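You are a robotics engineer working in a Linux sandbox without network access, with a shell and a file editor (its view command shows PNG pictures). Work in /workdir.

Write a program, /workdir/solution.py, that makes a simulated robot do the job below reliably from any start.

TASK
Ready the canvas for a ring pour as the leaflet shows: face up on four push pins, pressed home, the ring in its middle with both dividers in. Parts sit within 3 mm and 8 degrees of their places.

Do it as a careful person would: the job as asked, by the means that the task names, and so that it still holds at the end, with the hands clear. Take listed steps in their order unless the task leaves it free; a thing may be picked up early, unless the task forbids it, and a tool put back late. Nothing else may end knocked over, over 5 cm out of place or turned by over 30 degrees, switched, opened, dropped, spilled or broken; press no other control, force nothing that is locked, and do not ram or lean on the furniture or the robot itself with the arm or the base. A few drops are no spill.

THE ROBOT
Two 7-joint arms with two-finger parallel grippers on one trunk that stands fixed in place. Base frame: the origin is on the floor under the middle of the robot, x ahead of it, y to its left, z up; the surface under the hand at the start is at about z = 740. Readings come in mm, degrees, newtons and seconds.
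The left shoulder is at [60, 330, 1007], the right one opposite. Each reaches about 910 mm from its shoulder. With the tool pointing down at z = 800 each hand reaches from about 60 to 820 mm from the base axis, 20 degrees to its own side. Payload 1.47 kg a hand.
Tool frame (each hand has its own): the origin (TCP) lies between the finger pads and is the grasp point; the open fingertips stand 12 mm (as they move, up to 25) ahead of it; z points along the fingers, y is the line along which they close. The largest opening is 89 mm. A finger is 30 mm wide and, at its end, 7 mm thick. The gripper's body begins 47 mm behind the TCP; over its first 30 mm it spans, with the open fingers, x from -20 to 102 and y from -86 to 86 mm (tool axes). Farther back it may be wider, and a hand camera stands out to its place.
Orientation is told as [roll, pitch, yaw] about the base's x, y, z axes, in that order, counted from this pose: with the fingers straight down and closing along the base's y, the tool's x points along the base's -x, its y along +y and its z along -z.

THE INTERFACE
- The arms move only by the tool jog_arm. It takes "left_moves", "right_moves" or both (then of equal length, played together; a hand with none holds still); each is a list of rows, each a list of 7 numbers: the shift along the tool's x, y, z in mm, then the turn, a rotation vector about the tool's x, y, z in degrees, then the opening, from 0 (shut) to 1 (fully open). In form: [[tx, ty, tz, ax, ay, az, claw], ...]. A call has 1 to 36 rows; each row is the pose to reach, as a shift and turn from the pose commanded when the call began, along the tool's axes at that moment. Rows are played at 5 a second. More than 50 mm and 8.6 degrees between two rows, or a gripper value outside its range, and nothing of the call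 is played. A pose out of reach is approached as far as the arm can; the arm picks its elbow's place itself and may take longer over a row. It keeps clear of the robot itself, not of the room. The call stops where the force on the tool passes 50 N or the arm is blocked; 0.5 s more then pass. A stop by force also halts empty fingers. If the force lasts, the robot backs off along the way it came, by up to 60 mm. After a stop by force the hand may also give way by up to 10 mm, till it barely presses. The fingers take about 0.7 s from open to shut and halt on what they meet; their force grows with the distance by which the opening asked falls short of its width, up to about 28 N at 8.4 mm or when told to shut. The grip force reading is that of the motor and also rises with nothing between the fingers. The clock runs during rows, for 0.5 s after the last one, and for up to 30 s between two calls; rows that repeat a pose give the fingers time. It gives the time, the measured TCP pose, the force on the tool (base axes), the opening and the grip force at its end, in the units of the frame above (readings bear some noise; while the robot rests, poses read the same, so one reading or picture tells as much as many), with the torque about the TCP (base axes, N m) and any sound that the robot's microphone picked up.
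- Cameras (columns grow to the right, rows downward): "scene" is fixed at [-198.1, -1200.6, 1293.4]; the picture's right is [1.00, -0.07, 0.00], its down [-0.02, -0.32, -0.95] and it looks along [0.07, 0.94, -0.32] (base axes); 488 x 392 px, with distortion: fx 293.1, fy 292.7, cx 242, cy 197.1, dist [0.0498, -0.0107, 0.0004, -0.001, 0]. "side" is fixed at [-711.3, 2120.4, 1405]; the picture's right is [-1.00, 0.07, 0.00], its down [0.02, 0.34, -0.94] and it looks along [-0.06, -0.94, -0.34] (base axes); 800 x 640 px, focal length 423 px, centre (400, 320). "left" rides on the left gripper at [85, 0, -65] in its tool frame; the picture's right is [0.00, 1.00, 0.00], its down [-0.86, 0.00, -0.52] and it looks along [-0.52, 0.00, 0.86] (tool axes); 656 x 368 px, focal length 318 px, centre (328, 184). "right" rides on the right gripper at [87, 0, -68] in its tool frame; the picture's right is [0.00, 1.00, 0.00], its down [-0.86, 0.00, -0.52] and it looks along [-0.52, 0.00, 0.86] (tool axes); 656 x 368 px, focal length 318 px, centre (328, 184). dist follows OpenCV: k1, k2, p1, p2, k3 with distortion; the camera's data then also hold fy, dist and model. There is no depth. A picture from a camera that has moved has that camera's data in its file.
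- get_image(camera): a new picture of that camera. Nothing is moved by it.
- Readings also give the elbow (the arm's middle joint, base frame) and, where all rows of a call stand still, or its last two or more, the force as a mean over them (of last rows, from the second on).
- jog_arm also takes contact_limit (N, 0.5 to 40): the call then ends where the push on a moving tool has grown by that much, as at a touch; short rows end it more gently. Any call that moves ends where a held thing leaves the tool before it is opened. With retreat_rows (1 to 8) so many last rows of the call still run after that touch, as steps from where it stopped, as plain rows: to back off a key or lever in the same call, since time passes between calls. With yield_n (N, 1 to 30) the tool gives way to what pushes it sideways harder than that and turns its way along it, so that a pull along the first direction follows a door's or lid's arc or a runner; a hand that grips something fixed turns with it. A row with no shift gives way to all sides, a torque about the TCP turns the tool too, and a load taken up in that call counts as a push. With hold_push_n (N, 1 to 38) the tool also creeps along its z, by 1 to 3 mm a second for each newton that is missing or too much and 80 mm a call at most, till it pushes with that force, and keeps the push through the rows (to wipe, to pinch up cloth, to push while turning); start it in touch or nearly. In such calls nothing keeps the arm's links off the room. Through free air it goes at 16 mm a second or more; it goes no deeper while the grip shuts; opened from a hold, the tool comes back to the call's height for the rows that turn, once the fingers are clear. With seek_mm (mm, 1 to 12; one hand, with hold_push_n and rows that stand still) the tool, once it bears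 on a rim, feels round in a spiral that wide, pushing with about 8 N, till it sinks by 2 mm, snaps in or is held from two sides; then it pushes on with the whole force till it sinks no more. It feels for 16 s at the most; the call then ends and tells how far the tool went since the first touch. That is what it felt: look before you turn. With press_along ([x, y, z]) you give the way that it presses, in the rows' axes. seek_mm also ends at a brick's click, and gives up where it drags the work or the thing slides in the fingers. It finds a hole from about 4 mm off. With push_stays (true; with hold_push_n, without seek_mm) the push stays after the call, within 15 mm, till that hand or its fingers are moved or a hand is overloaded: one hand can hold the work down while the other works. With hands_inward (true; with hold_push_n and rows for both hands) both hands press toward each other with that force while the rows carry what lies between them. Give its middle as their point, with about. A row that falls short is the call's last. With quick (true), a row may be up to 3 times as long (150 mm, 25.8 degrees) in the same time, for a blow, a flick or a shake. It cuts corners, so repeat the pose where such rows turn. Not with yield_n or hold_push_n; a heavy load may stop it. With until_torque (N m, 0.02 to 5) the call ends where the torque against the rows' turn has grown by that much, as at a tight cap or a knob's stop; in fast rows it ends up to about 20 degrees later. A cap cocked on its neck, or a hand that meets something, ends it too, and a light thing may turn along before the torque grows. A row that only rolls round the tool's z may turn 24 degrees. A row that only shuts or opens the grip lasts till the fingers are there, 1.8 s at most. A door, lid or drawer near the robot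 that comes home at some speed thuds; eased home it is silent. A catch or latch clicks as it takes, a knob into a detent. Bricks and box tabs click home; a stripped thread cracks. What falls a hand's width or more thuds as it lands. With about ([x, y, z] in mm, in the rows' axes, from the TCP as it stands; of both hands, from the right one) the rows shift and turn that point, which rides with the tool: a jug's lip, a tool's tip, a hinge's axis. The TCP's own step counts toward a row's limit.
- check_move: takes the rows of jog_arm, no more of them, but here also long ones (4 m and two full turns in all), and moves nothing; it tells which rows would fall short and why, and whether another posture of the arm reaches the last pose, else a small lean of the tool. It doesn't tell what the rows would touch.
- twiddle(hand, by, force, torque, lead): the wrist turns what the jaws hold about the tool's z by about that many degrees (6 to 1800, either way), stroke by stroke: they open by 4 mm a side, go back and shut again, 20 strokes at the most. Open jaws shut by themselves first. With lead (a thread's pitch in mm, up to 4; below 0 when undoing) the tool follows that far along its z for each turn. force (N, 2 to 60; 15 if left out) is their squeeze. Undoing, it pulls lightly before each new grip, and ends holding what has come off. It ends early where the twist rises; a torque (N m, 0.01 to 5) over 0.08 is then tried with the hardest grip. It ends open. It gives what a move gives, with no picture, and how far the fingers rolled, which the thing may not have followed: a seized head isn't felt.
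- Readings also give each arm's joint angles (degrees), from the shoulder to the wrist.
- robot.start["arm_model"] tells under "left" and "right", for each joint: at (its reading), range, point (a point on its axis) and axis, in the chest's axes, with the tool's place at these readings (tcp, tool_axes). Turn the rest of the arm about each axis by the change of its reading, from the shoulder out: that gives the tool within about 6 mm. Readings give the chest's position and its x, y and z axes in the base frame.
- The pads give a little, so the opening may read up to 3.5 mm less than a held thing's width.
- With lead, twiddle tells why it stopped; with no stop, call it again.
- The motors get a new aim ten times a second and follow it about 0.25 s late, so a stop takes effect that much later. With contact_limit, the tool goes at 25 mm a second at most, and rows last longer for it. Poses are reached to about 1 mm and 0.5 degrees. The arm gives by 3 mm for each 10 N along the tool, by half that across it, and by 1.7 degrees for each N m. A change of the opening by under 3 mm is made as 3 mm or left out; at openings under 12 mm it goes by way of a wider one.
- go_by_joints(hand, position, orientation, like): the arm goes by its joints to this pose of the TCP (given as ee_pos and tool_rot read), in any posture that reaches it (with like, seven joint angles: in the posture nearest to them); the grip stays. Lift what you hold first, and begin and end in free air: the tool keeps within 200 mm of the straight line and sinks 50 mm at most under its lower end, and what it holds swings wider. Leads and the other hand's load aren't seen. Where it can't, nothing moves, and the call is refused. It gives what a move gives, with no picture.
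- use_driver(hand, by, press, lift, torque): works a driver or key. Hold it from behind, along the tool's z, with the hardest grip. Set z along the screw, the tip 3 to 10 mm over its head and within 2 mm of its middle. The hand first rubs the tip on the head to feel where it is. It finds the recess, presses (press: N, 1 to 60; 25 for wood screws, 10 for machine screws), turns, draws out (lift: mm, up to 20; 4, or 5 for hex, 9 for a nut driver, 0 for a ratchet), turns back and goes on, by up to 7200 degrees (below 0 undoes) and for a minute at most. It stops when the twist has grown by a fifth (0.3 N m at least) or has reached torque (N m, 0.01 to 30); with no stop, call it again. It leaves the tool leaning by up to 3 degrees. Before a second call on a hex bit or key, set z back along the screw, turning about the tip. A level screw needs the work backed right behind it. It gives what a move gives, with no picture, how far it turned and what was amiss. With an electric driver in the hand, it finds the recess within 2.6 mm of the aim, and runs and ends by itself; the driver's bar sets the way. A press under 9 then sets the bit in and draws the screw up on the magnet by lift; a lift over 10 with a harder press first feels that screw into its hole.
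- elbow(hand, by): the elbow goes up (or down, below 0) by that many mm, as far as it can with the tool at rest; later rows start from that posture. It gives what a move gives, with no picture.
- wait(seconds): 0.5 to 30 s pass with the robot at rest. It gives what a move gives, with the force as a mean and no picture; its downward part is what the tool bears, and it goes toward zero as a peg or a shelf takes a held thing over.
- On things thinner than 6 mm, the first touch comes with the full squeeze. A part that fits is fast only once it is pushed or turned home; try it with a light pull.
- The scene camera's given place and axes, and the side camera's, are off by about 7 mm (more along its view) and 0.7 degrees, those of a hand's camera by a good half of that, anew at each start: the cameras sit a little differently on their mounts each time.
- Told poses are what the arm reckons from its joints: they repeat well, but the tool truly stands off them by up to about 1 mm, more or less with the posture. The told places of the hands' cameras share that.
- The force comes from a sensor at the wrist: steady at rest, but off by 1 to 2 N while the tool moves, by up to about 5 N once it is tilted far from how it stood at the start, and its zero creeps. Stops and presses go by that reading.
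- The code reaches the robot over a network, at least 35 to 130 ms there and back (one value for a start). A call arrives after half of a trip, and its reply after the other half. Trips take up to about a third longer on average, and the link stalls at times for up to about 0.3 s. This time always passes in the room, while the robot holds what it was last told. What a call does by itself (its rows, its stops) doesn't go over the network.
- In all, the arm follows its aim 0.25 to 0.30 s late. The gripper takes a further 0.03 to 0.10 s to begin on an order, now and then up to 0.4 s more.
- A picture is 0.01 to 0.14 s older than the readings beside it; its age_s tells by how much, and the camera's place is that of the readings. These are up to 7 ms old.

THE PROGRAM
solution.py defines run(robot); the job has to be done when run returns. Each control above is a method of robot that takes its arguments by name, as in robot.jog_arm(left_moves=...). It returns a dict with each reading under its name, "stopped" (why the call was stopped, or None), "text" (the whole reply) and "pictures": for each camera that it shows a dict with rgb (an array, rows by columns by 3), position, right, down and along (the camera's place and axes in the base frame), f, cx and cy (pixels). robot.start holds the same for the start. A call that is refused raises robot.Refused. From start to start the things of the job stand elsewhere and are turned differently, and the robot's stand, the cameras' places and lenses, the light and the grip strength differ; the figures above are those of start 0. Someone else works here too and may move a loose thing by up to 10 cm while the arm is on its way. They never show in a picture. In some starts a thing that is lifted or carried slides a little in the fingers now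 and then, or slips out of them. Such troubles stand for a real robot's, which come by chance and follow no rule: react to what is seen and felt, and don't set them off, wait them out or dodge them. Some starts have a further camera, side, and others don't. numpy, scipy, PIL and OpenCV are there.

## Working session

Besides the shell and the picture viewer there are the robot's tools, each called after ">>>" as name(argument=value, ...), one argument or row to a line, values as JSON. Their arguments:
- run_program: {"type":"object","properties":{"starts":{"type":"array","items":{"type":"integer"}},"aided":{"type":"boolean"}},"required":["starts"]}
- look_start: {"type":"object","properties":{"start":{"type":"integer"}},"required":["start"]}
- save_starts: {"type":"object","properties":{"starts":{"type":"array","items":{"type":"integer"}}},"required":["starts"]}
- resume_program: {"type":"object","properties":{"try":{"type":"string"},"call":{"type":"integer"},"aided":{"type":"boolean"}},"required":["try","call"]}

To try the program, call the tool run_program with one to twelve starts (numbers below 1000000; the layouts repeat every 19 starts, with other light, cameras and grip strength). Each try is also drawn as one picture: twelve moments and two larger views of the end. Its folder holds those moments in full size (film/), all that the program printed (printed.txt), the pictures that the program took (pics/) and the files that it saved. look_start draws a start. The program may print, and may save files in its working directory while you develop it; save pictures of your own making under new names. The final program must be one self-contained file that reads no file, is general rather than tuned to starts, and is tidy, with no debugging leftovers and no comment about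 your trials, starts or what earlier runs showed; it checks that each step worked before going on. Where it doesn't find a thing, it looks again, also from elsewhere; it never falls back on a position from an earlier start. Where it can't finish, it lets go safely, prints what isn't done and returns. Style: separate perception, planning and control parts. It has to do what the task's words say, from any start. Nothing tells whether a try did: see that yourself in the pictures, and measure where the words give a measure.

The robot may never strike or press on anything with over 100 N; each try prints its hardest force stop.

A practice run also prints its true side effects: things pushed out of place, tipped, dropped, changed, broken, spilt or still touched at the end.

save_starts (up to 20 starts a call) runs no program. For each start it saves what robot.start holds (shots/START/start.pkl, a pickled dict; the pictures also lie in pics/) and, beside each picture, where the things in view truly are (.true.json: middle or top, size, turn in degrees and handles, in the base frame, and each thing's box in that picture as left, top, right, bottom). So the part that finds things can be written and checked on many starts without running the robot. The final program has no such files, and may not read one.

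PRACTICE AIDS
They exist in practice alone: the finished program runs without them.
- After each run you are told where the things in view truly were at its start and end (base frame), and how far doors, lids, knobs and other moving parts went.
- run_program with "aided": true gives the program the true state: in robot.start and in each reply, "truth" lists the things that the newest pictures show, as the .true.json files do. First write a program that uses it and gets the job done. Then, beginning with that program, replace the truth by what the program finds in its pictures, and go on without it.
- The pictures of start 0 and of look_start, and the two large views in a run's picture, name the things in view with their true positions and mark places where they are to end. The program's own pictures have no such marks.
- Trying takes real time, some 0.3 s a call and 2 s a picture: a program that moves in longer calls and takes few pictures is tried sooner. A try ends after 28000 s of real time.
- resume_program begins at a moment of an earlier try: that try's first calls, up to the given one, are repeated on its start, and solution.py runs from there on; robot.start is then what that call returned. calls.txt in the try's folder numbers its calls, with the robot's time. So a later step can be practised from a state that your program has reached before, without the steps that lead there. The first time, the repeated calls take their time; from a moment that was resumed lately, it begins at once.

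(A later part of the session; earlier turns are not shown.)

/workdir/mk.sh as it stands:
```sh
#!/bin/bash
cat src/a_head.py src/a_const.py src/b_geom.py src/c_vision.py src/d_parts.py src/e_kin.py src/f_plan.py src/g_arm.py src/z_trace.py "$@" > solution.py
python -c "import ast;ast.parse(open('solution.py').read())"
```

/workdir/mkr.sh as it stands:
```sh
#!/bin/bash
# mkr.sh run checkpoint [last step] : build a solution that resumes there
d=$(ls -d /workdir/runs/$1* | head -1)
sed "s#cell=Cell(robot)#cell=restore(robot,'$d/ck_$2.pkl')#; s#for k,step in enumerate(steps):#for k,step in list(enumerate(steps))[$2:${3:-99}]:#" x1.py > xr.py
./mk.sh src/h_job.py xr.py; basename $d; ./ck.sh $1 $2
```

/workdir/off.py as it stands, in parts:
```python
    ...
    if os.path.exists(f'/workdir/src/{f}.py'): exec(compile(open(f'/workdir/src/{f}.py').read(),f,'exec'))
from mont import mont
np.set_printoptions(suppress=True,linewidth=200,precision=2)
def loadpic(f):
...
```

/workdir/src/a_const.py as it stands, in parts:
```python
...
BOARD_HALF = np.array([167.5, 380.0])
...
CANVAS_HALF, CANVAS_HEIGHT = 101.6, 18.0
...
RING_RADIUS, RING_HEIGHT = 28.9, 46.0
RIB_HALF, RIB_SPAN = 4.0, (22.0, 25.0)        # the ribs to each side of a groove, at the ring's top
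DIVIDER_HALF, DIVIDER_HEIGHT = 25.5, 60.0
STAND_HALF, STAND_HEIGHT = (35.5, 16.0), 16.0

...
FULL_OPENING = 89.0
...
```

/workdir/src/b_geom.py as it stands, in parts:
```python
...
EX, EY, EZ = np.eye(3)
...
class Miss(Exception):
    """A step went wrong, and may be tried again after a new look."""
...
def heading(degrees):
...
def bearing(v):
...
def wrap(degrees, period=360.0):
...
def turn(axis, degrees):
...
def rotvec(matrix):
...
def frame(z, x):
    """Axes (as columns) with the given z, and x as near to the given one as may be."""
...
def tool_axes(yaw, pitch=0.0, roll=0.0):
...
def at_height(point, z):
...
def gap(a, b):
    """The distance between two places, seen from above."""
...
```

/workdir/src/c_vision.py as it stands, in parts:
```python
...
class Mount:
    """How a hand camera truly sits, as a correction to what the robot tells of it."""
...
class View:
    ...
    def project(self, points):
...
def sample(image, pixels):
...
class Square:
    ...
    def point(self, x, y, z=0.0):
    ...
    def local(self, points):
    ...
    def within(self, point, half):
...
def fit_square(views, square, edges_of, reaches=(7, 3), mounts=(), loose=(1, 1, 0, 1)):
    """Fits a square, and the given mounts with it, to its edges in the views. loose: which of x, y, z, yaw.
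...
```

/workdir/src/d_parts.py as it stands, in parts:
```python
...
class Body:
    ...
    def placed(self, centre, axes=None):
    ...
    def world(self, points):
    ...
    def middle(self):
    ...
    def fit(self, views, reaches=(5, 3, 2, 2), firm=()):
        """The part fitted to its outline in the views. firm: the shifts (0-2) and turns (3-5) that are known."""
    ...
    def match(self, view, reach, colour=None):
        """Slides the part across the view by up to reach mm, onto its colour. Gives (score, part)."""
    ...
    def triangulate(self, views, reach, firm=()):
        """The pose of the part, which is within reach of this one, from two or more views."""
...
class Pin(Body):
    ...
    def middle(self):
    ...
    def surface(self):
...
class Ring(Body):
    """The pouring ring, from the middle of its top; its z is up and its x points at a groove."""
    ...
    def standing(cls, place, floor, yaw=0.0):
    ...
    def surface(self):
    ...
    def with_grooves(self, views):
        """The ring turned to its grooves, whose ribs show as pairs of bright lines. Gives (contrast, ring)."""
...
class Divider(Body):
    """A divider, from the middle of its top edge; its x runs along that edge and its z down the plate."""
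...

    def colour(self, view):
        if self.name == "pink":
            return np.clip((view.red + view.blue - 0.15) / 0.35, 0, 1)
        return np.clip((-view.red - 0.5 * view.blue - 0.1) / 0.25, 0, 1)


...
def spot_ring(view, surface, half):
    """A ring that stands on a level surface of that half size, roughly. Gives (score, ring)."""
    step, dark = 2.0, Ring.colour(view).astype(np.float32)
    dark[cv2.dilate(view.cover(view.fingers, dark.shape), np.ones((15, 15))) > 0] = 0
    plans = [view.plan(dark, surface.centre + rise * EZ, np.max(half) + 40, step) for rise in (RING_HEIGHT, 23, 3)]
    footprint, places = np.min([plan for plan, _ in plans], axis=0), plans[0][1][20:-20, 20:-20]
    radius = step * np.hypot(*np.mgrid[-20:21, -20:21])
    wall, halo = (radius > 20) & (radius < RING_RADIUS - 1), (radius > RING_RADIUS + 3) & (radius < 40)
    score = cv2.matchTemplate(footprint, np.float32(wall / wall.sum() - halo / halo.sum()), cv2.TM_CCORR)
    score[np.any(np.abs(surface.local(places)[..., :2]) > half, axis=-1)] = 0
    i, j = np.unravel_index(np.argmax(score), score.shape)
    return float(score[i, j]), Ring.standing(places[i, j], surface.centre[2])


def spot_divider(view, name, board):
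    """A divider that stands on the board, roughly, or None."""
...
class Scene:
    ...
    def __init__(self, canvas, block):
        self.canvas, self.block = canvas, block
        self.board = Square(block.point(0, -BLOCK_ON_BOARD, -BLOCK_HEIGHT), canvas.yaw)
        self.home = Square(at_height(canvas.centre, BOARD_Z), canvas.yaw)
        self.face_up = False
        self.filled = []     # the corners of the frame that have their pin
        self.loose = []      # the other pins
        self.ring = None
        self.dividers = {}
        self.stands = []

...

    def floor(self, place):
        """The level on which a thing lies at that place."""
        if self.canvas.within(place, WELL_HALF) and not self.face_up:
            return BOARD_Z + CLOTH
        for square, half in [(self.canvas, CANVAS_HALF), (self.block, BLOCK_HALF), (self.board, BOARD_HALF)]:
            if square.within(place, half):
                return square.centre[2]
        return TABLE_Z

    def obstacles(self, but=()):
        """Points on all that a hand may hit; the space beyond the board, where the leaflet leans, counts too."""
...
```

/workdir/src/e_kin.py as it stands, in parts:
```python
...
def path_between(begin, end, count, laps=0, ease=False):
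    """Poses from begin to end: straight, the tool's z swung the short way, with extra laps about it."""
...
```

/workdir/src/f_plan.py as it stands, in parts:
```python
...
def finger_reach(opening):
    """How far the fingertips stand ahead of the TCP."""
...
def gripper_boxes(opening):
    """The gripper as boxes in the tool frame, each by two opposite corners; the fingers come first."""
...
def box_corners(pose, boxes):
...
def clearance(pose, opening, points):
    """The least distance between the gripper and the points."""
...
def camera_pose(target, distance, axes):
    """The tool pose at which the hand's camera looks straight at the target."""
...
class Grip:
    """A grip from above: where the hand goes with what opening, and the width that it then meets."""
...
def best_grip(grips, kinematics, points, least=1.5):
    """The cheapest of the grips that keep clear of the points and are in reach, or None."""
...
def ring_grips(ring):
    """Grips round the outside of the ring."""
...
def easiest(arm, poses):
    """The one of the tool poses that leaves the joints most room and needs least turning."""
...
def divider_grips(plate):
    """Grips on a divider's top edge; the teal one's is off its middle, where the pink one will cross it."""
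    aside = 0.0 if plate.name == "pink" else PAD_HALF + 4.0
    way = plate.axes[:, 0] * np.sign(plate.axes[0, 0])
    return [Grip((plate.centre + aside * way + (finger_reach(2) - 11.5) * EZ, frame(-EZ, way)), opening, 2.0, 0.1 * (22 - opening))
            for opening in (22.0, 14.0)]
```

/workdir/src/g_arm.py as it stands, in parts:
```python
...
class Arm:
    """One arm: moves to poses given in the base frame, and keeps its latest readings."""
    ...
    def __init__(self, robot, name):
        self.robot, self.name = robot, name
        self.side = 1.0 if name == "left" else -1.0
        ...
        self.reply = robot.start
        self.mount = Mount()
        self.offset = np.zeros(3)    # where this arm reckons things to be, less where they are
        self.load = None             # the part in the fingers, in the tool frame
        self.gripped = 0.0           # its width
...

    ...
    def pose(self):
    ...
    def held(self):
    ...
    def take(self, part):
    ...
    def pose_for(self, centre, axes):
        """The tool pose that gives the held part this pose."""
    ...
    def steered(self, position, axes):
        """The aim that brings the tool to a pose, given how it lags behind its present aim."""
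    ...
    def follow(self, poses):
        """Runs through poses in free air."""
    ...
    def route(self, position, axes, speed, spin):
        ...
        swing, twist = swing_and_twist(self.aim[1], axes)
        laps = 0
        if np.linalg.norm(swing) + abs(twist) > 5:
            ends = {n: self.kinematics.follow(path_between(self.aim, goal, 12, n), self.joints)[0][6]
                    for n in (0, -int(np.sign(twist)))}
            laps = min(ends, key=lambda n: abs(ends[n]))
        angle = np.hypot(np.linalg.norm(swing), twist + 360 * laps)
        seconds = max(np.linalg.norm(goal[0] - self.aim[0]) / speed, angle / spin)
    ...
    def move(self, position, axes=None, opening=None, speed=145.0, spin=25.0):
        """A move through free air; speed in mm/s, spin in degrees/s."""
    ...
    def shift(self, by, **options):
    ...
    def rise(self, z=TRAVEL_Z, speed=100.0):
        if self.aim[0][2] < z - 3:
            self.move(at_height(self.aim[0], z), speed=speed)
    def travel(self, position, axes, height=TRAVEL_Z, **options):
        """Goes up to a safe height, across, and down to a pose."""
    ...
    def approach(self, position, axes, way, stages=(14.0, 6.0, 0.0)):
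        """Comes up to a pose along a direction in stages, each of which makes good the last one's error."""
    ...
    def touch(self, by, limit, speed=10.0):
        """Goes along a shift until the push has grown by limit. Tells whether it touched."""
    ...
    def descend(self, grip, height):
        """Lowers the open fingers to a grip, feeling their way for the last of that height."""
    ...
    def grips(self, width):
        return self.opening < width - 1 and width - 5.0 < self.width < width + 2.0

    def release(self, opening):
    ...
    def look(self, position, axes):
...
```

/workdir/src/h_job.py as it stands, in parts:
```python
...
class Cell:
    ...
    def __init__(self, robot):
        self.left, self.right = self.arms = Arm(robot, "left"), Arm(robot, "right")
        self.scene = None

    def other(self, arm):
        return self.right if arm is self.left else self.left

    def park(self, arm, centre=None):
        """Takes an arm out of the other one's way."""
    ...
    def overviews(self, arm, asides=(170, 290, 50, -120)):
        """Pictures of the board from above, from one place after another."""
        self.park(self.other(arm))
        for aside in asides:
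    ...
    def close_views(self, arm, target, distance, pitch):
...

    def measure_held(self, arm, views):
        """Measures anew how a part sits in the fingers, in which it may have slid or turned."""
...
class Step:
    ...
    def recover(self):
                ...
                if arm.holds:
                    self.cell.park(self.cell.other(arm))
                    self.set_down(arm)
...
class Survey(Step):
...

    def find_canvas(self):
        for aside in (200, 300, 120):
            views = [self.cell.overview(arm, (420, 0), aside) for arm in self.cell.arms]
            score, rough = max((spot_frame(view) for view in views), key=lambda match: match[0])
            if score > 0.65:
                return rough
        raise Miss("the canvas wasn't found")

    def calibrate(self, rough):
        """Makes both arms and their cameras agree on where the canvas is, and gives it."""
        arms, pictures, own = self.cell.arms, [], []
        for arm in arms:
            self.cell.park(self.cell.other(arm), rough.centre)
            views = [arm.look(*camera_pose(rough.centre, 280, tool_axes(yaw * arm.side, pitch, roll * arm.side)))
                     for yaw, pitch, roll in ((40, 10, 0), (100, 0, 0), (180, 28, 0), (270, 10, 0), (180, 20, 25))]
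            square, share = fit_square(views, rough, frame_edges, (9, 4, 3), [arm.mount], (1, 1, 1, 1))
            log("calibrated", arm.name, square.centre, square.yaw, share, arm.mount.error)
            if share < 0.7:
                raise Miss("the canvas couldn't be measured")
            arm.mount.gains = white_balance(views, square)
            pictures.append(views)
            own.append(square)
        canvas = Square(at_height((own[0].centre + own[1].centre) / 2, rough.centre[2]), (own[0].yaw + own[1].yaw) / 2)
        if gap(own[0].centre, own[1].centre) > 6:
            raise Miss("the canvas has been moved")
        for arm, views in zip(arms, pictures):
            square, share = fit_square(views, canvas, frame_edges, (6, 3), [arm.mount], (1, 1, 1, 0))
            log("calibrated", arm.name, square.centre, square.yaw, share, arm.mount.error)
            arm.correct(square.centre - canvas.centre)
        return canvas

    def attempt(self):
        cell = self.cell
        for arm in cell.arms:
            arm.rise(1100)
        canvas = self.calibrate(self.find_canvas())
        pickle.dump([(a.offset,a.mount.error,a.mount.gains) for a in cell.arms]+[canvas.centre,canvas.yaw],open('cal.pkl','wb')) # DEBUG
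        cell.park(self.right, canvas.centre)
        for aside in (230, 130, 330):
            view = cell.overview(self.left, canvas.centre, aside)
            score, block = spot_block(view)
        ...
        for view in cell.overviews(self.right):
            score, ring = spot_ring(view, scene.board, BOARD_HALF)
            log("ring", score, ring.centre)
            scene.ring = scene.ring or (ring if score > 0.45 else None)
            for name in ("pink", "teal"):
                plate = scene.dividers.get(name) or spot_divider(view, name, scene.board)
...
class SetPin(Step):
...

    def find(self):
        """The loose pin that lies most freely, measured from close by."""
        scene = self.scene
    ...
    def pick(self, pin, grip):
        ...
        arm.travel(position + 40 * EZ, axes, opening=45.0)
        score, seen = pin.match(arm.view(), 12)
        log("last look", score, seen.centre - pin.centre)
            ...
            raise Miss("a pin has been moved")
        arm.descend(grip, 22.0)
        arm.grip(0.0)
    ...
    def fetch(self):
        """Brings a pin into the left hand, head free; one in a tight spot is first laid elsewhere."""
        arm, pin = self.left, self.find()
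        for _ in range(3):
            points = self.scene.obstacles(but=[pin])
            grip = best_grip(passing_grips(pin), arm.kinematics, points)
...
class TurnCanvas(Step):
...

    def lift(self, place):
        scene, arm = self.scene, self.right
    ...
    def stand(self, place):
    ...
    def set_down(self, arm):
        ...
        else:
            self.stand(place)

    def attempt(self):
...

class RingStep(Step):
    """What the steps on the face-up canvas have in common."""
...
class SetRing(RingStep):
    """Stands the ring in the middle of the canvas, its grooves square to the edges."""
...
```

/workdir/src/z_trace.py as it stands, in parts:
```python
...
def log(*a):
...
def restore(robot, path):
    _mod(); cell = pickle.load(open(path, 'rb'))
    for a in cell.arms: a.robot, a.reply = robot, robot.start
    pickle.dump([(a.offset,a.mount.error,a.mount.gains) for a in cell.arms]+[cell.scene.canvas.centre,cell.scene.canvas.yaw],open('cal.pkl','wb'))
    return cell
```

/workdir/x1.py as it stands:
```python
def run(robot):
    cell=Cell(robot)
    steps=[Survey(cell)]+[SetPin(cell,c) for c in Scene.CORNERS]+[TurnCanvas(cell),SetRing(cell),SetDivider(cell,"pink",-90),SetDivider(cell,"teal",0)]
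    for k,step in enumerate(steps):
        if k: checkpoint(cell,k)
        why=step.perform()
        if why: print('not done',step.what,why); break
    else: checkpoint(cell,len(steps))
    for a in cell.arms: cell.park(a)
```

View /workdir/v/a.png

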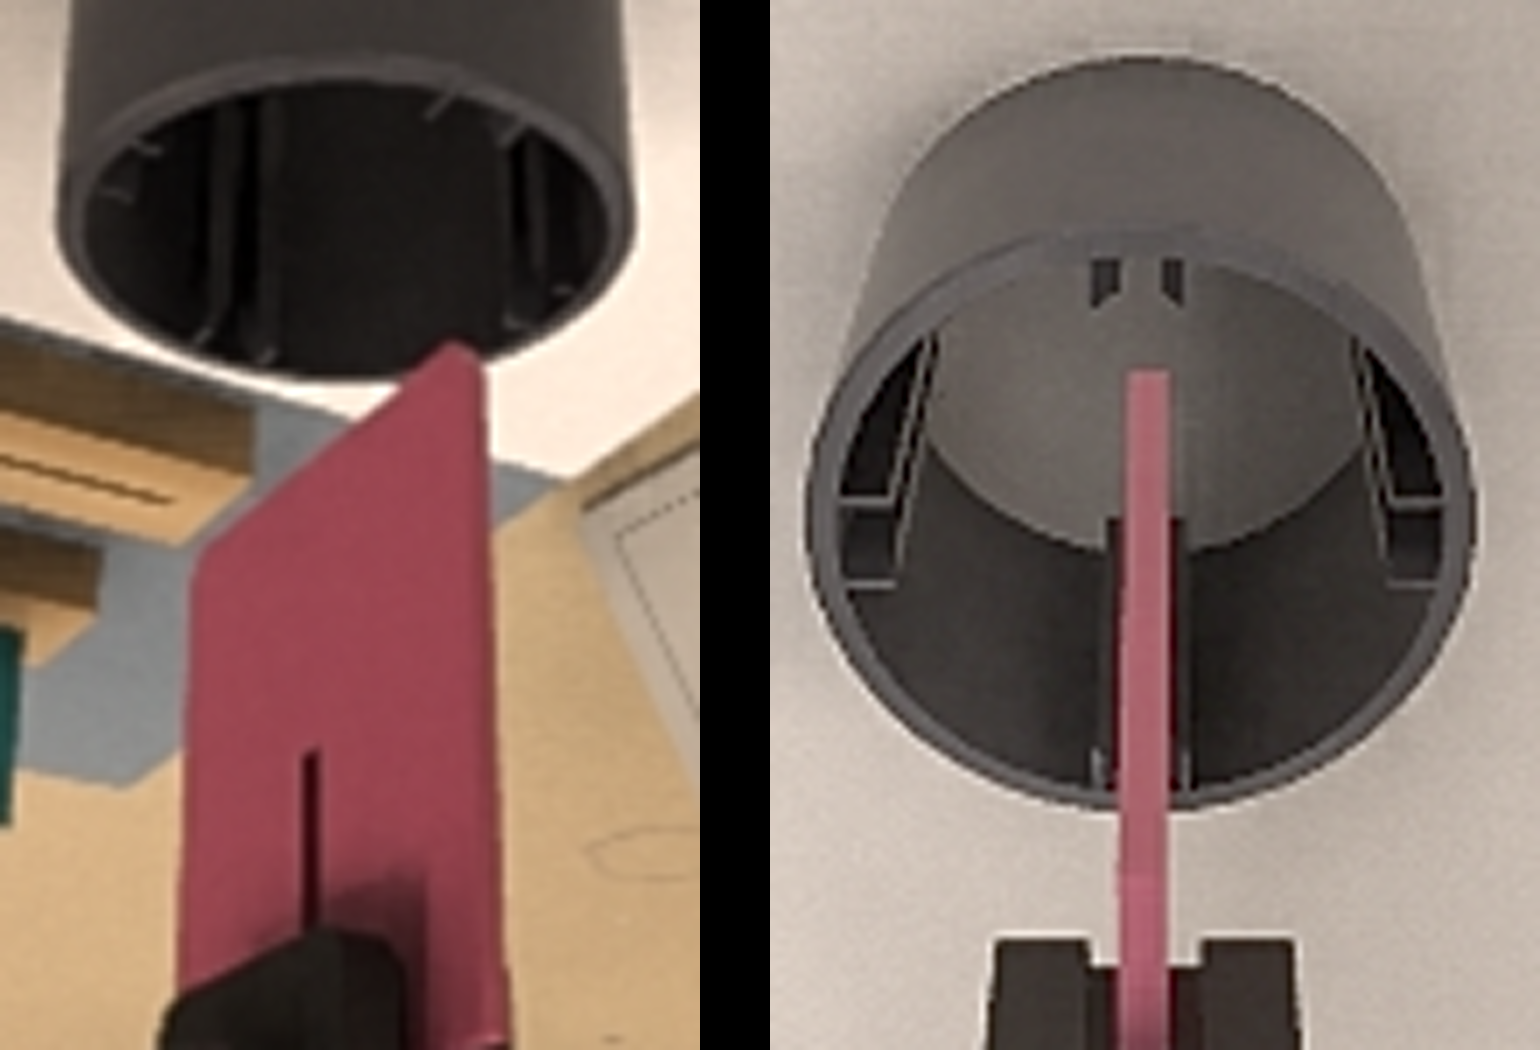

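```bash
cd /workdir; python - <<'E'
s=open('src/h_job.py').read()
a=s.index('class RingStep(')
s=s[:a]+'''class SetRing(Step):
    """Stands the ring in the middle of the canvas, its grooves square to the edges."""

    what = "standing the ring in the canvas's middle"

    def find(self):
        """Finds the canvas and the ring, which may stand on it or beside it."""
        scene = self.scene
        self.cell.find_canvas()
        for view in self.cell.overviews(self.right):
            ring = spot_ring(view, scene.canvas, CANVAS_HALF - 15) or spot_ring(view, scene.board, BOARD_HALF + 10)
            if ring:
                break
        else:
            raise Miss("the ring wasn't found")
        scene.ring = ring
        if scene.canvas.within(ring.centre, CANVAS_HALF):
            self.cell.inspect()
        else:
            self.cell.track_ring(self.cell.close_views(self.right, ring.centre, 190, 25))

    def pick(self):
        scene, arm, ring = self.scene, self.right, self.scene.ring
        grip = best_grip(ring_grips(ring), arm.kinematics, scene.obstacles(but=[ring]))
        if grip is None:
            raise Miss("there is no room to grip the ring")
        arm.travel(grip.pose[0] + 60 * EZ, grip.pose[1], height=950, opening=FULL_OPENING)
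        self.cell.confirm(arm, ring, "the ring")
        arm.descend(grip, 36.0)
        arm.close_on(ring, grip.width, "the ring")
        scene.ring = None

    def set_down(self, arm):
        """Carries the ring to the middle; one that is on the canvas already is barely lifted."""
        canvas, ring = self.scene.canvas, arm.held
        near = canvas.within(ring.centre, CANVAS_HALF)
        nearest = bearing(ring.axes[:, 0]) + wrap(canvas.yaw - bearing(ring.axes[:, 0]), 90)
        position, axes = easiest(arm, [arm.pose_for(canvas.point(0, 0, RING_HEIGHT), turn(EZ, nearest + angle))
                                       for angle in ((0,) if near else (0, 90, 180, 270))])
        if not near:
            arm.travel(position + 12 * EZ, axes, height=position[2] + 35, speed=80.0)
        arm.rise(position[2] + 4, speed=20.0)
        arm.approach(position + 3 * EZ, axes, -EZ, (1.0, 0.5, 0.0))
        arm.touch(-14 * EZ, 2.0)
        self.scene.ring = arm.held
        arm.release(2 * RING_RADIUS + 12)
        arm.shift(55 * EZ, speed=60.0)

    def centre(self, tolerance):
        """Sets the ring anew until it is no further than tolerance from its place."""
        if self.scene.ring is None or not self.scene.canvas.within(self.scene.ring.centre, CANVAS_HALF):
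            self.find()
        for allowed in (tolerance, tolerance, 2.0, 2.3):
            if self.scene.ring_is_centred(allowed):
                return
            self.pick()
            self.set_down(self.right)
            self.cell.inspect()
        if not self.scene.ring_is_centred(2.6):
            raise Miss("the ring didn't come to stand in the middle")

    def recover(self):
        super().recover()
        self.scene.ring = None

    def attempt(self):
        self.centre(1.3)


class SetDivider(Step):
    """Takes a divider from its stand and lowers it into a pair of the ring's grooves."""

    def __init__(self, cell, name):
        super().__init__(cell)
        self.name, self.what = name, f"putting the {name} divider in"
        self.stood = None

    def find(self):
        scene, arm = self.scene, self.right
        views = self.cell.overviews(arm, (110, 330, 0))
        plate = next(filter(None, (spot_divider(view, self.name, scene.board) for view in views)), None)
        if plate is None:
            raise Miss(f"the {self.name} divider wasn't found")
        views = [arm.look(*camera_pose(plate.centre, 210, tool_axes(yaw, 0))) for yaw in (130, 230)]
        scene.dividers[self.name] = plate = plate.triangulate(views, 10)
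        log("plate", plate.centre, plate.axes[:, 0], plate.axes[:, 2], plate.support)
        if plate.support < 0.4:
            raise Miss(f"the {self.name} divider couldn't be measured")
        return plate

    def pick(self, plate):
        scene, arm = self.scene, self.right
        grip = best_grip(divider_grips(plate), arm.kinematics, scene.obstacles(but=[plate]))
        if grip is None:
            raise Miss("there is no room to grip a divider")
        arm.travel(grip.pose[0] + 35 * EZ, grip.pose[1], height=930, opening=grip.opening)
        arm.descend(grip, 18.0)
        self.stood = Divider(self.name, plate.centre, frame(arm.axes[:, 2], arm.axes[:, 0]))
        arm.close_on(self.stood, grip.width, f"the {self.name} divider")
        del scene.dividers[self.name]
        arm.shift(25 * EZ, speed=25.0)

    def set_down(self, arm):
        """Puts the divider back into its stand."""
        position, axes = arm.pose_for(self.stood.centre, self.stood.axes)
        arm.rise(935, speed=30.0)
        arm.travel(position + 30 * EZ, axes, height=935)
        arm.approach(position + 20 * EZ, axes, -EZ, (4.0, 0.0))
        arm.touch(-22 * EZ, 3.0)
        arm.release(16.0)
        arm.rise(930)
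        self.scene.dividers[self.name] = self.stood

    def over_ring(self, height, name=None, aside=0.0):
        """The right hand's pose that has the divider that high over its seat, or over that of the one named."""
        seat = self.scene.divider_seat(name or self.name)
        return self.right.pose_for(seat.world([aside, 0, -height]), seat.axes)

    def measure(self):
        """Shows the divider's face to the left camera, just above the ring, and measures both."""
        arm, watcher = self.right, self.left
        position, axes = self.over_ring(DIVIDER_HEIGHT + 10, "teal")
        arm.travel(position, axes, height=position[2], speed=100.0)
        watcher.travel(*camera_pose(self.scene.ring.centre + 30 * EZ, 235, tool_axes(-90, -38)), height=950, opening=FULL_OPENING)
        views = [arm.view(), watcher.view()]
        self.cell.measure_held(arm, views)
        self.cell.track_ring(views)

    def lower(self, aside):
        """Lowers the divider into the grooves by feel. Tells whether it came down on the canvas."""
        arm, seat = self.right, self.scene.divider_seat(self.name)
        arm.move(*self.over_ring(DIVIDER_HEIGHT + 10, aside=aside))
        first = RING_HEIGHT + 2 if self.name == "pink" else RING_HEIGHT + DIVIDER_HEIGHT / 4 + 1
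        arm.approach(*self.over_ring(first, aside=aside), -EZ, (7.0, 3.0, 0.0))
        log("off", (arm.held.world([0, 0, 60]) - seat.centre) @ seat.axes, rotvec(arm.held.axes @ seat.axes.T))
        for height in (RING_HEIGHT + 2, 36, 24, 12, -2):
            position, axes = arm.steered(*self.over_ring(height, aside=aside))
            if arm.touch(position - arm.aim[0], 3.0, speed=15.0) and arm.touch(position - arm.aim[0], 4.0):
                break
        short = arm.held.centre[2] - seat.centre[2]
        log("short", short)
        return short < 5.0

    def attempt(self):
        scene, arm = self.scene, self.right
        SetRing(self.cell).centre(2.6)
        if self.name in scene.fitted:
            return
        self.pick(self.find())
        for aside in (0.0, 0.0, 1.5, -1.5):
            self.measure()
            if self.lower(aside):
                break
            arm.rise(935, speed=30.0)
        else:
            raise Miss(f"the {self.name} divider didn't go into its grooves")
        arm.release(16.0)
        arm.shift(40 * EZ, speed=60.0)
        self.cell.inspect()
        if self.name not in scene.fitted:
            raise Miss(f"the {self.name} divider wasn't seen in its grooves")

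    def recover(self):
        super().recover()
        self.scene.ring = None


class CheckRing(SetRing):
    """Sets the ring right if the dividers have shifted it, and makes sure that both are in."""

    what = "checking the ring and its dividers"

    def attempt(self):
        self.centre(1.8)
        if len(self.scene.fitted) < 2:
            raise Miss("a divider isn't in its grooves")


'''
# move find into Cell
a=s.index('    def find(self):\n        """Finds the canvas, whichever'); b=s.index('    def lift(self, place)')
s=s[:a]+s[b:]
s=s.replace('''        self.find()
        if not self.scene.face_up:
            place''','''        self.cell.find_canvas()
        if not self.scene.face_up:
            place''').replace("            self.stand(place)\n            self.find()","            self.stand(place)\n            self.cell.find_canvas()")
s=s.replace('''    def measure_held(self''','''    def find_canvas(self):
        """Finds the canvas, whichever way up it lies."""
        scene = self.scene
        for view in self.overviews(self.right, (0, 120, -100)):
            for face_up, spot, edges in ((False, spot_frame, frame_edges), (True, spot_face, face_edges)):
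                score, rough = spot(view)
                square, share = fit_square([view], rough, edges, (8, 4, 3))
                log("canvas", face_up, score, square.centre, square.yaw, share)
                if score > 0.65 and share > 0.5:
                    scene.canvas, scene.face_up = square, face_up
                    return
        raise Miss("the canvas wasn't found lying flat")

    def track_ring(self, views):
        """Brings the ring's place and turn up to date."""
        ring = self.scene.ring.triangulate(views, 8, firm=(2, *Ring.UPRIGHT))
        contrast, turned = ring.with_grooves(views)
        log("ring", ring.centre, round(ring.support, 2), "grooves", round(contrast, 2), bearing(turned.axes[:, 0]))
        if ring.support < 0.35:
            raise Miss("the ring is no longer where it was seen")
        self.scene.ring = Ring.standing(ring.centre, ring.centre[2] - RING_HEIGHT, bearing(turned.axes[:, 0]))

    def inspect(self):
        """Measures the face-up canvas and the ring on it, and sees which dividers are in."""
        scene, arm = self.scene, self.right
        self.park(self.left)
        arm.rise(950)
        arm.opening = FULL_OPENING
        views = [arm.look(*camera_pose(scene.canvas.point(0, 0, 20), distance, tool_axes(yaw, pitch)))
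                 for distance, yaw, pitch in ((250, 180, 31), (230, 130, 0))]
        canvas, share = fit_square(views, scene.canvas, face_edges, (8, 4, 3))
        log("face", canvas.centre, canvas.yaw, share)
        if share < 0.5:
            raise Miss("the canvas is no longer where it was seen")
        scene.canvas = canvas
        self.track_ring(views)
        scene.fitted = [name for name in DIVIDER_TURNS if scene.divider_seat(name).is_shown(views)]

    def confirm(self, arm, part, name):
        """A last look at a part from just above it, before the fingers go down."""
        score, seen = part.match(arm.view(), 12)
        log("last look", score, seen.centre - part.centre)
        if score < 0.45 or np.linalg.norm(seen.centre - part.centre) > 4.0:
            raise Miss(f"{name} has been moved")

    def measure_held(self''')
a=s.index('        score, seen = pin.match(arm.view(), 12)'); b=s.index('        arm.descend(grip, 22.0)',a)
s=s[:a]+'        self.cell.confirm(arm, pin, "a pin")\n'+s[b:]
s=s.replace('''            score, ring = spot_ring(view, scene.board, BOARD_HALF)
            log("ring", score, ring.centre)
            scene.ring = scene.ring or (ring if score > 0.45 else None)
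            for name in ("pink", "teal"):''','''            scene.ring = scene.ring or spot_ring(view, scene.board, BOARD_HALF)
            for name in DIVIDER_TURNS:''')
s=s.replace('''        self.left, self.right = self.arms = Arm(robot, "left"), Arm(robot, "right")
''','''        self.left, self.right = self.arms = Arm(robot, "left"), Arm(robot, "right")
        self.left.other, self.right.other = self.right, self.left
''')
s=s.replace('''    def other(self, arm):
        return self.right if arm is self.left else self.left

''','')
s=s.replace("self.cell.other(arm)","arm.other").replace("self.other(arm)","arm.other")
open('src/h_job.py','w').write(s)

s=open('src/g_arm.py').read()
a=s.index('        laps = 0\n'); b=s.index('        angle = np.hypot')
s=s[:a]+'''        laps = 0
        if abs(twist) > 5 and min(gap(self.other.position, end) for end in (self.aim[0], goal[0])) > 280:
            short, long = (abs(self.kinematics.follow(path_between(self.aim, goal, 12, n), self.joints)[0][6])
                           for n in (0, -np.sign(twist)))
            laps = -np.sign(twist) if short > 160 and long < short else 0
'''+s[b:]
s=s.replace("        self.mount = Mount()\n","        self.other = None            # the other arm\n        self.mount = Mount()\n")
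s=s.replace('''        return self.opening < width - 1 and width - 5.0 < self.width < width + 2.0
''','''        return max(width - 5.0, width / 2) < self.width < width + 2.0

    def close_on(self, part, width, name):
        """Shuts the fingers on a part, which they push into their middle."""
        self.grip(0.0)
        if not self.grips(width):
            raise Miss(f"the fingers missed {name}")
        closing = self.axes[:, 1]
        self.take(part.placed(part.centre - closing * ((part.middle - self.position) @ closing)))
''')
s=s.replace("if self.aim[0][2] < z - 3:","if self.aim[0][2] < z - 1:")
open('src/g_arm.py','w').write(s)

s=open('src/d_parts.py').read()
s=s.replace('''    """A ring that stands on a level surface of that half size, roughly. Gives (score, ring)."""''','''    """A ring that stands on a level surface of that half size, roughly, or None."""''')
s=s.replace('''    return float(score[i, j]), Ring.standing(places[i, j], surface.centre[2])
''','''    ring = Ring.standing(places[i, j], surface.centre[2]).fit([view], (4, 2), firm=(2, *Ring.UPRIGHT, 5))
    log("spot ring", score[i, j], ring.support, ring.centre)
    return ring if score[i, j] > 0.3 and score[i, j] + ring.support > 0.85 else None
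''')
s=s.replace('''        self.dividers = {}
''','''        self.dividers = {}   # those in their stands
        self.fitted = []     # the names of those in the ring
''')
s=s.replace('''    def floor(self, place):''','''    def divider_seat(self, name):
        """A divider as it stands in the ring's grooves."""
        yaw = self.canvas.yaw + DIVIDER_TURNS[name]
        yaw += wrap(bearing(self.ring.axes[:, 0]) - yaw, 90)
        return Divider(name, at_height(self.ring.centre, self.canvas.centre[2] + DIVIDER_HEIGHT),
                       frame(-EZ, heading(yaw)), DIVIDER_HEIGHT - RING_HEIGHT)

    def ring_is_centred(self, tolerance):
        """Whether the ring is within so many mm of the canvas's middle, and turned by under 2.5 times as many degrees."""
        log("ring error", self.canvas.local(self.ring.centre), wrap(bearing(self.ring.axes[:, 0]) - self.canvas.yaw, 90))
        return (gap(self.ring.centre, self.canvas.centre) < tolerance
                and abs(wrap(bearing(self.ring.axes[:, 0]) - self.canvas.yaw, 90)) < 2.5 * tolerance)

    def floor(self, place):''')
s=s.replace('''    def colour(self, view):
        if self.name == "pink":''','''    def is_shown(self, views):
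        """Whether the views show the divider's top edge in this place, and no higher."""
        along = [x for x in np.linspace(-22, 22, 12) if abs(x) > 7]
        shares = [[np.mean(sample(self.colour(view), view.project(self.world([[x, 0, z] for x in along]))) > 0.4)
                   for z in (1.5, -9.0)] for view in views]
        fitted = self.fit(views, (5, 3, 2), firm=(0, 1, 3, 4, 5))
        log("shown", self.name, shares, fitted.support, fitted.centre - self.centre)
        return fitted.support > 0.3 and abs(fitted.centre[2] - self.centre[2]) < 3.0

    def colour(self, view):
        if self.name == "pink":''')
open('src/d_parts.py','w').write(s)
s=open('src/a_const.py').read()
s=s.replace("DIVIDER_HALF, DIVIDER_HEIGHT = 25.5, 60.0\n","DIVIDER_HALF, DIVIDER_HEIGHT, DIVIDER_THICKNESS = 25.5, 60.0, 2.4\nDIVIDER_TURNS = {\"pink\": -90.0, \"teal\": 0.0}    # the way that each runs across the canvas\n")
open('src/a_const.py','w').write(s)
s=open('src/f_plan.py').read()
s=s.replace('''    return [Grip((plate.centre + aside * way + (finger_reach(2) - 11.5) * EZ, frame(-EZ, way)), opening, 2.0, 0.1 * (22 - opening))
            for opening in (22.0, 14.0)]''','''    pose = plate.centre + aside * way + (finger_reach(DIVIDER_THICKNESS) - 11.5) * EZ, frame(-EZ, way)
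    return [Grip(pose, opening, DIVIDER_THICKNESS, 0.1 * (22 - opening)) for opening in (22.0, 14.0)]''')
open('src/f_plan.py','w').write(s)
s=open('src/z_trace.py').read()
s=s.replace("    for a in cell.arms: a.robot, a.reply = robot, robot.start\n","    for a in cell.arms: a.robot, a.reply = robot, robot.start\n    cell.left.other, cell.right.other = cell.right, cell.left\n    cell.scene.__dict__.setdefault('fitted', [])\n")
open('src/z_trace.py','w').write(s)
s=open('off.py').read()
s=s.replace("from mont import mont","from mont import mont\ndef log(*a): pass")
open('off.py','w').write(s)
E
sed -i 's/SetDivider(cell,"pink",-90),SetDivider(cell,"teal",0)/SetDivider(cell,"pink"),SetDivider(cell,"teal"),CheckRing(cell)/' x1.py
cat > t15.py <<'E'
from off import *
def pts(pose,op):
    out=[]
    for b in gripper_boxes(op):
        g=np.stack(np.meshgrid(*[np.linspace(b[0,k],b[1,k],int((b[1,k]-b[0,k])/6)+2) for k in range(3)]),-1).reshape(-1,3); out.append(g)
    return pose[0]+np.concatenate(out)@pose[1].T
for d,p in ((215,-38),(235,-38),(250,-38),(235,-45),(220,-50)):
    w=camera_pose([0,0,832+30],d,tool_axes(-90,p))
    print(d,p,w[0],[round(min(clearance(w,89,pts((np.array([0,0,z]),tool_axes(y)),16)) for z in (860,880,900,930))) for y in (180,135,90)], min(b[:,2].min() for b in box_corners(w,gripper_boxes(89))))
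w=camera_pose([0,0,764+25],215,tool_axes(-90,-38))
print(w[0],[clearance(w,89,pts((np.array([0,0,z]),tool_axes(90)),32)) for z in (798,825,850,870)])
E
python t15.py; ./mkr.sh 011 7
```

```text
215 -38 [ -0.    92.19 939.14] [22, 24, 36] 914.7536487296645
235 -38 [ -0.   110.88 946.26] [40, 39, 54] 921.8784531765442
250 -38 [ -0.   124.89 951.6 ] [52, 52, 68] 927.2220565117041
235 -45 [ -0.   120.32 932.12] [49, 48, 64] 893.2293709911039
220 -50 [ -0.   111.15 919.05] [41, 40, 55] 870.1427435495658
[ -0.    92.19 866.14] [35.767715781911285, 36.25501833914082, 47.490041451722355, 55.047630538707715]
011_start0
415 711.5 s wait
```

```bash
cd /workdir && ls && wc -l src/*.py && cat mk.sh mkr.sh ck.sh tr.sh x1.py
```

```text
ck.sh
crop.py
e1.py
e2.py
e3.py
kin.py
lib0.py
mk.sh
mkr.sh
mont.py
mp.py
off.py
ortho.py
pics
runs
shots
solution.py
src
start0
t1.py
t10.py
t11.py
t12.py
t13.py
t14.py
t15.py
t2.py
t3.py
t4.py
t5.py
t6.py
t7.py
t8.py
t9.py
tab.py
tr.sh
v
x0.py
x1.py
x2.py
xr.py
   27 src/a_const.py
   16 src/a_head.py
   64 src/b_geom.py
  275 src/c_vision.py
  367 src/d_parts.py
   87 src/e_kin.py
  224 src/f_plan.py
  228 src/g_arm.py
  645 src/h_job.py
   30 src/z_trace.py
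 1963 total
#!/bin/bash
cat src/a_head.py src/a_const.py src/b_geom.py src/c_vision.py src/d_parts.py src/e_kin.py src/f_plan.py src/g_arm.py src/z_trace.py "$@" > solution.py
python -c "import ast;ast.parse(open('solution.py').read())"
#!/bin/bash
# mkr.sh run checkpoint [last step] : build a solution that resumes there
d=$(ls -d /workdir/runs/$1* | head -1)
sed "s#cell=Cell(robot)#cell=restore(robot,'$d/ck_$2.pkl')#; s#for k,step in enumerate(steps):#for k,step in list(enumerate(steps))[$2:${3:-99}]:#" x1.py > xr.py
./mk.sh src/h_job.py xr.py; basename $d; ./ck.sh $1 $2
#!/bin/bash
# ck.sh run name : call number of a checkpoint
d=$(ls -d runs/$1* | head -1); t=$(grep "CHECKPOINT $2 " $d/trace.txt | awk '{print $3}'); grep " $t s wait" $d/calls.txt
#!/bin/bash
# tr.sh run from to : trace between times ; without times only the log lines
f=$(ls -d runs/$1* | head -1)/trace.txt
if [ -z "$2" ]; then grep -v "^  \[" $f | cut -c1-220; else
awk -v a=$2 -v b=$3 '/^  \[/{t=substr($1,2)+0} t>=a&&t<=b' $f | grep -v "'rest'" | sed "s/the commanded pose now lies.*//; s/the force on the tool changed by as much as was asked/TOUCH/" | cut -c1-${4:-330}; fi
def run(robot):
    cell=Cell(robot)
    steps=[Survey(cell)]+[SetPin(cell,c) for c in Scene.CORNERS]+[TurnCanvas(cell),SetRing(cell),SetDivider(cell,"pink"),SetDivider(cell,"teal"),CheckRing(cell)]
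    for k,step in enumerate(steps):
        if k: checkpoint(cell,k)
        why=step.perform()
        if why: print('not done',step.what,why); break
    else: checkpoint(cell,len(steps))
    for a in cell.arms: cell.park(a)
```

>>> resume_program(
  try="011_start0",
  call=415,
  aided=true,
)

```text
start 0: the program ran to its end; ended at 876 s after 101 calls; force stops 0; side effects: none; picture: runs/012_start0/film.png
truly, at the start (base frame, mm): primed canvas middle [422.0, -10.0, 755.0], turned -90.0 degrees; pouring ring middle [287.0, -213.0, 769.0], turned 61.0 degrees; pink divider middle [463.0, -200.0, 776.0], turned 0.0 degrees; teal divider middle [463.0, -270.0, 776.0], turned 0.0 degrees; push pin middle [330.0, 211.0, 755.0], turned -171.0 degrees; push pin middle [494.0, 264.0, 755.0], turned 45.0 degrees; push pin middle [484.0, 211.0, 755.0], turned -32.0 degrees; push pin middle [390.0, 345.0, 755.0], turned 27.0 degrees; canvas work board middle [400.0, -10.0, 751.0], turned -90.0 degrees; leaflet middle [697.0, 4.0, 873.0], turned -96.0 degrees
truly, at the end (base frame, mm): primed canvas middle [421.0, -16.0, 777.0], turned -90.0 degrees; pouring ring middle [423.0, -17.0, 809.0], turned 88.0 degrees; pink divider middle [423.0, -17.0, 818.0], turned -92.0 degrees; teal divider middle [423.0, -17.0, 818.0], turned -2.0 degrees; push pin middle [507.0, -103.0, 762.0], turned 100.0 degrees; push pin middle [335.0, -102.0, 762.0], turned 78.0 degrees; teal mailer left inner wall middle [385.0, -681.0, 741.0], turned to 0.0 degrees (shut 90.0, open 0.0); teal mailer left wall top middle [385.0, -715.0, 741.0], turned to 0.0 degrees (shut 90.0, open 0.0); teal mailer left outer wall middle [385.0, -750.0, 741.0], turned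 to -0.0 degrees (shut 90.0, open 0.0)
truly, parts that move: teal mailer left inner wall turns from 90 (shut) to 0 (open) degrees: 0 at the start, 0 to 0 on the way, 0 at the end; teal mailer left wall top turns from 90 (shut) to 0 (open) degrees: 0 at the start, 0 to 0 on the way, 0 at the end; teal mailer left outer wall turns from 90 (shut) to 0 (open) degrees: -0 at the start, -0 to -0 on the way, -0 at the end
```

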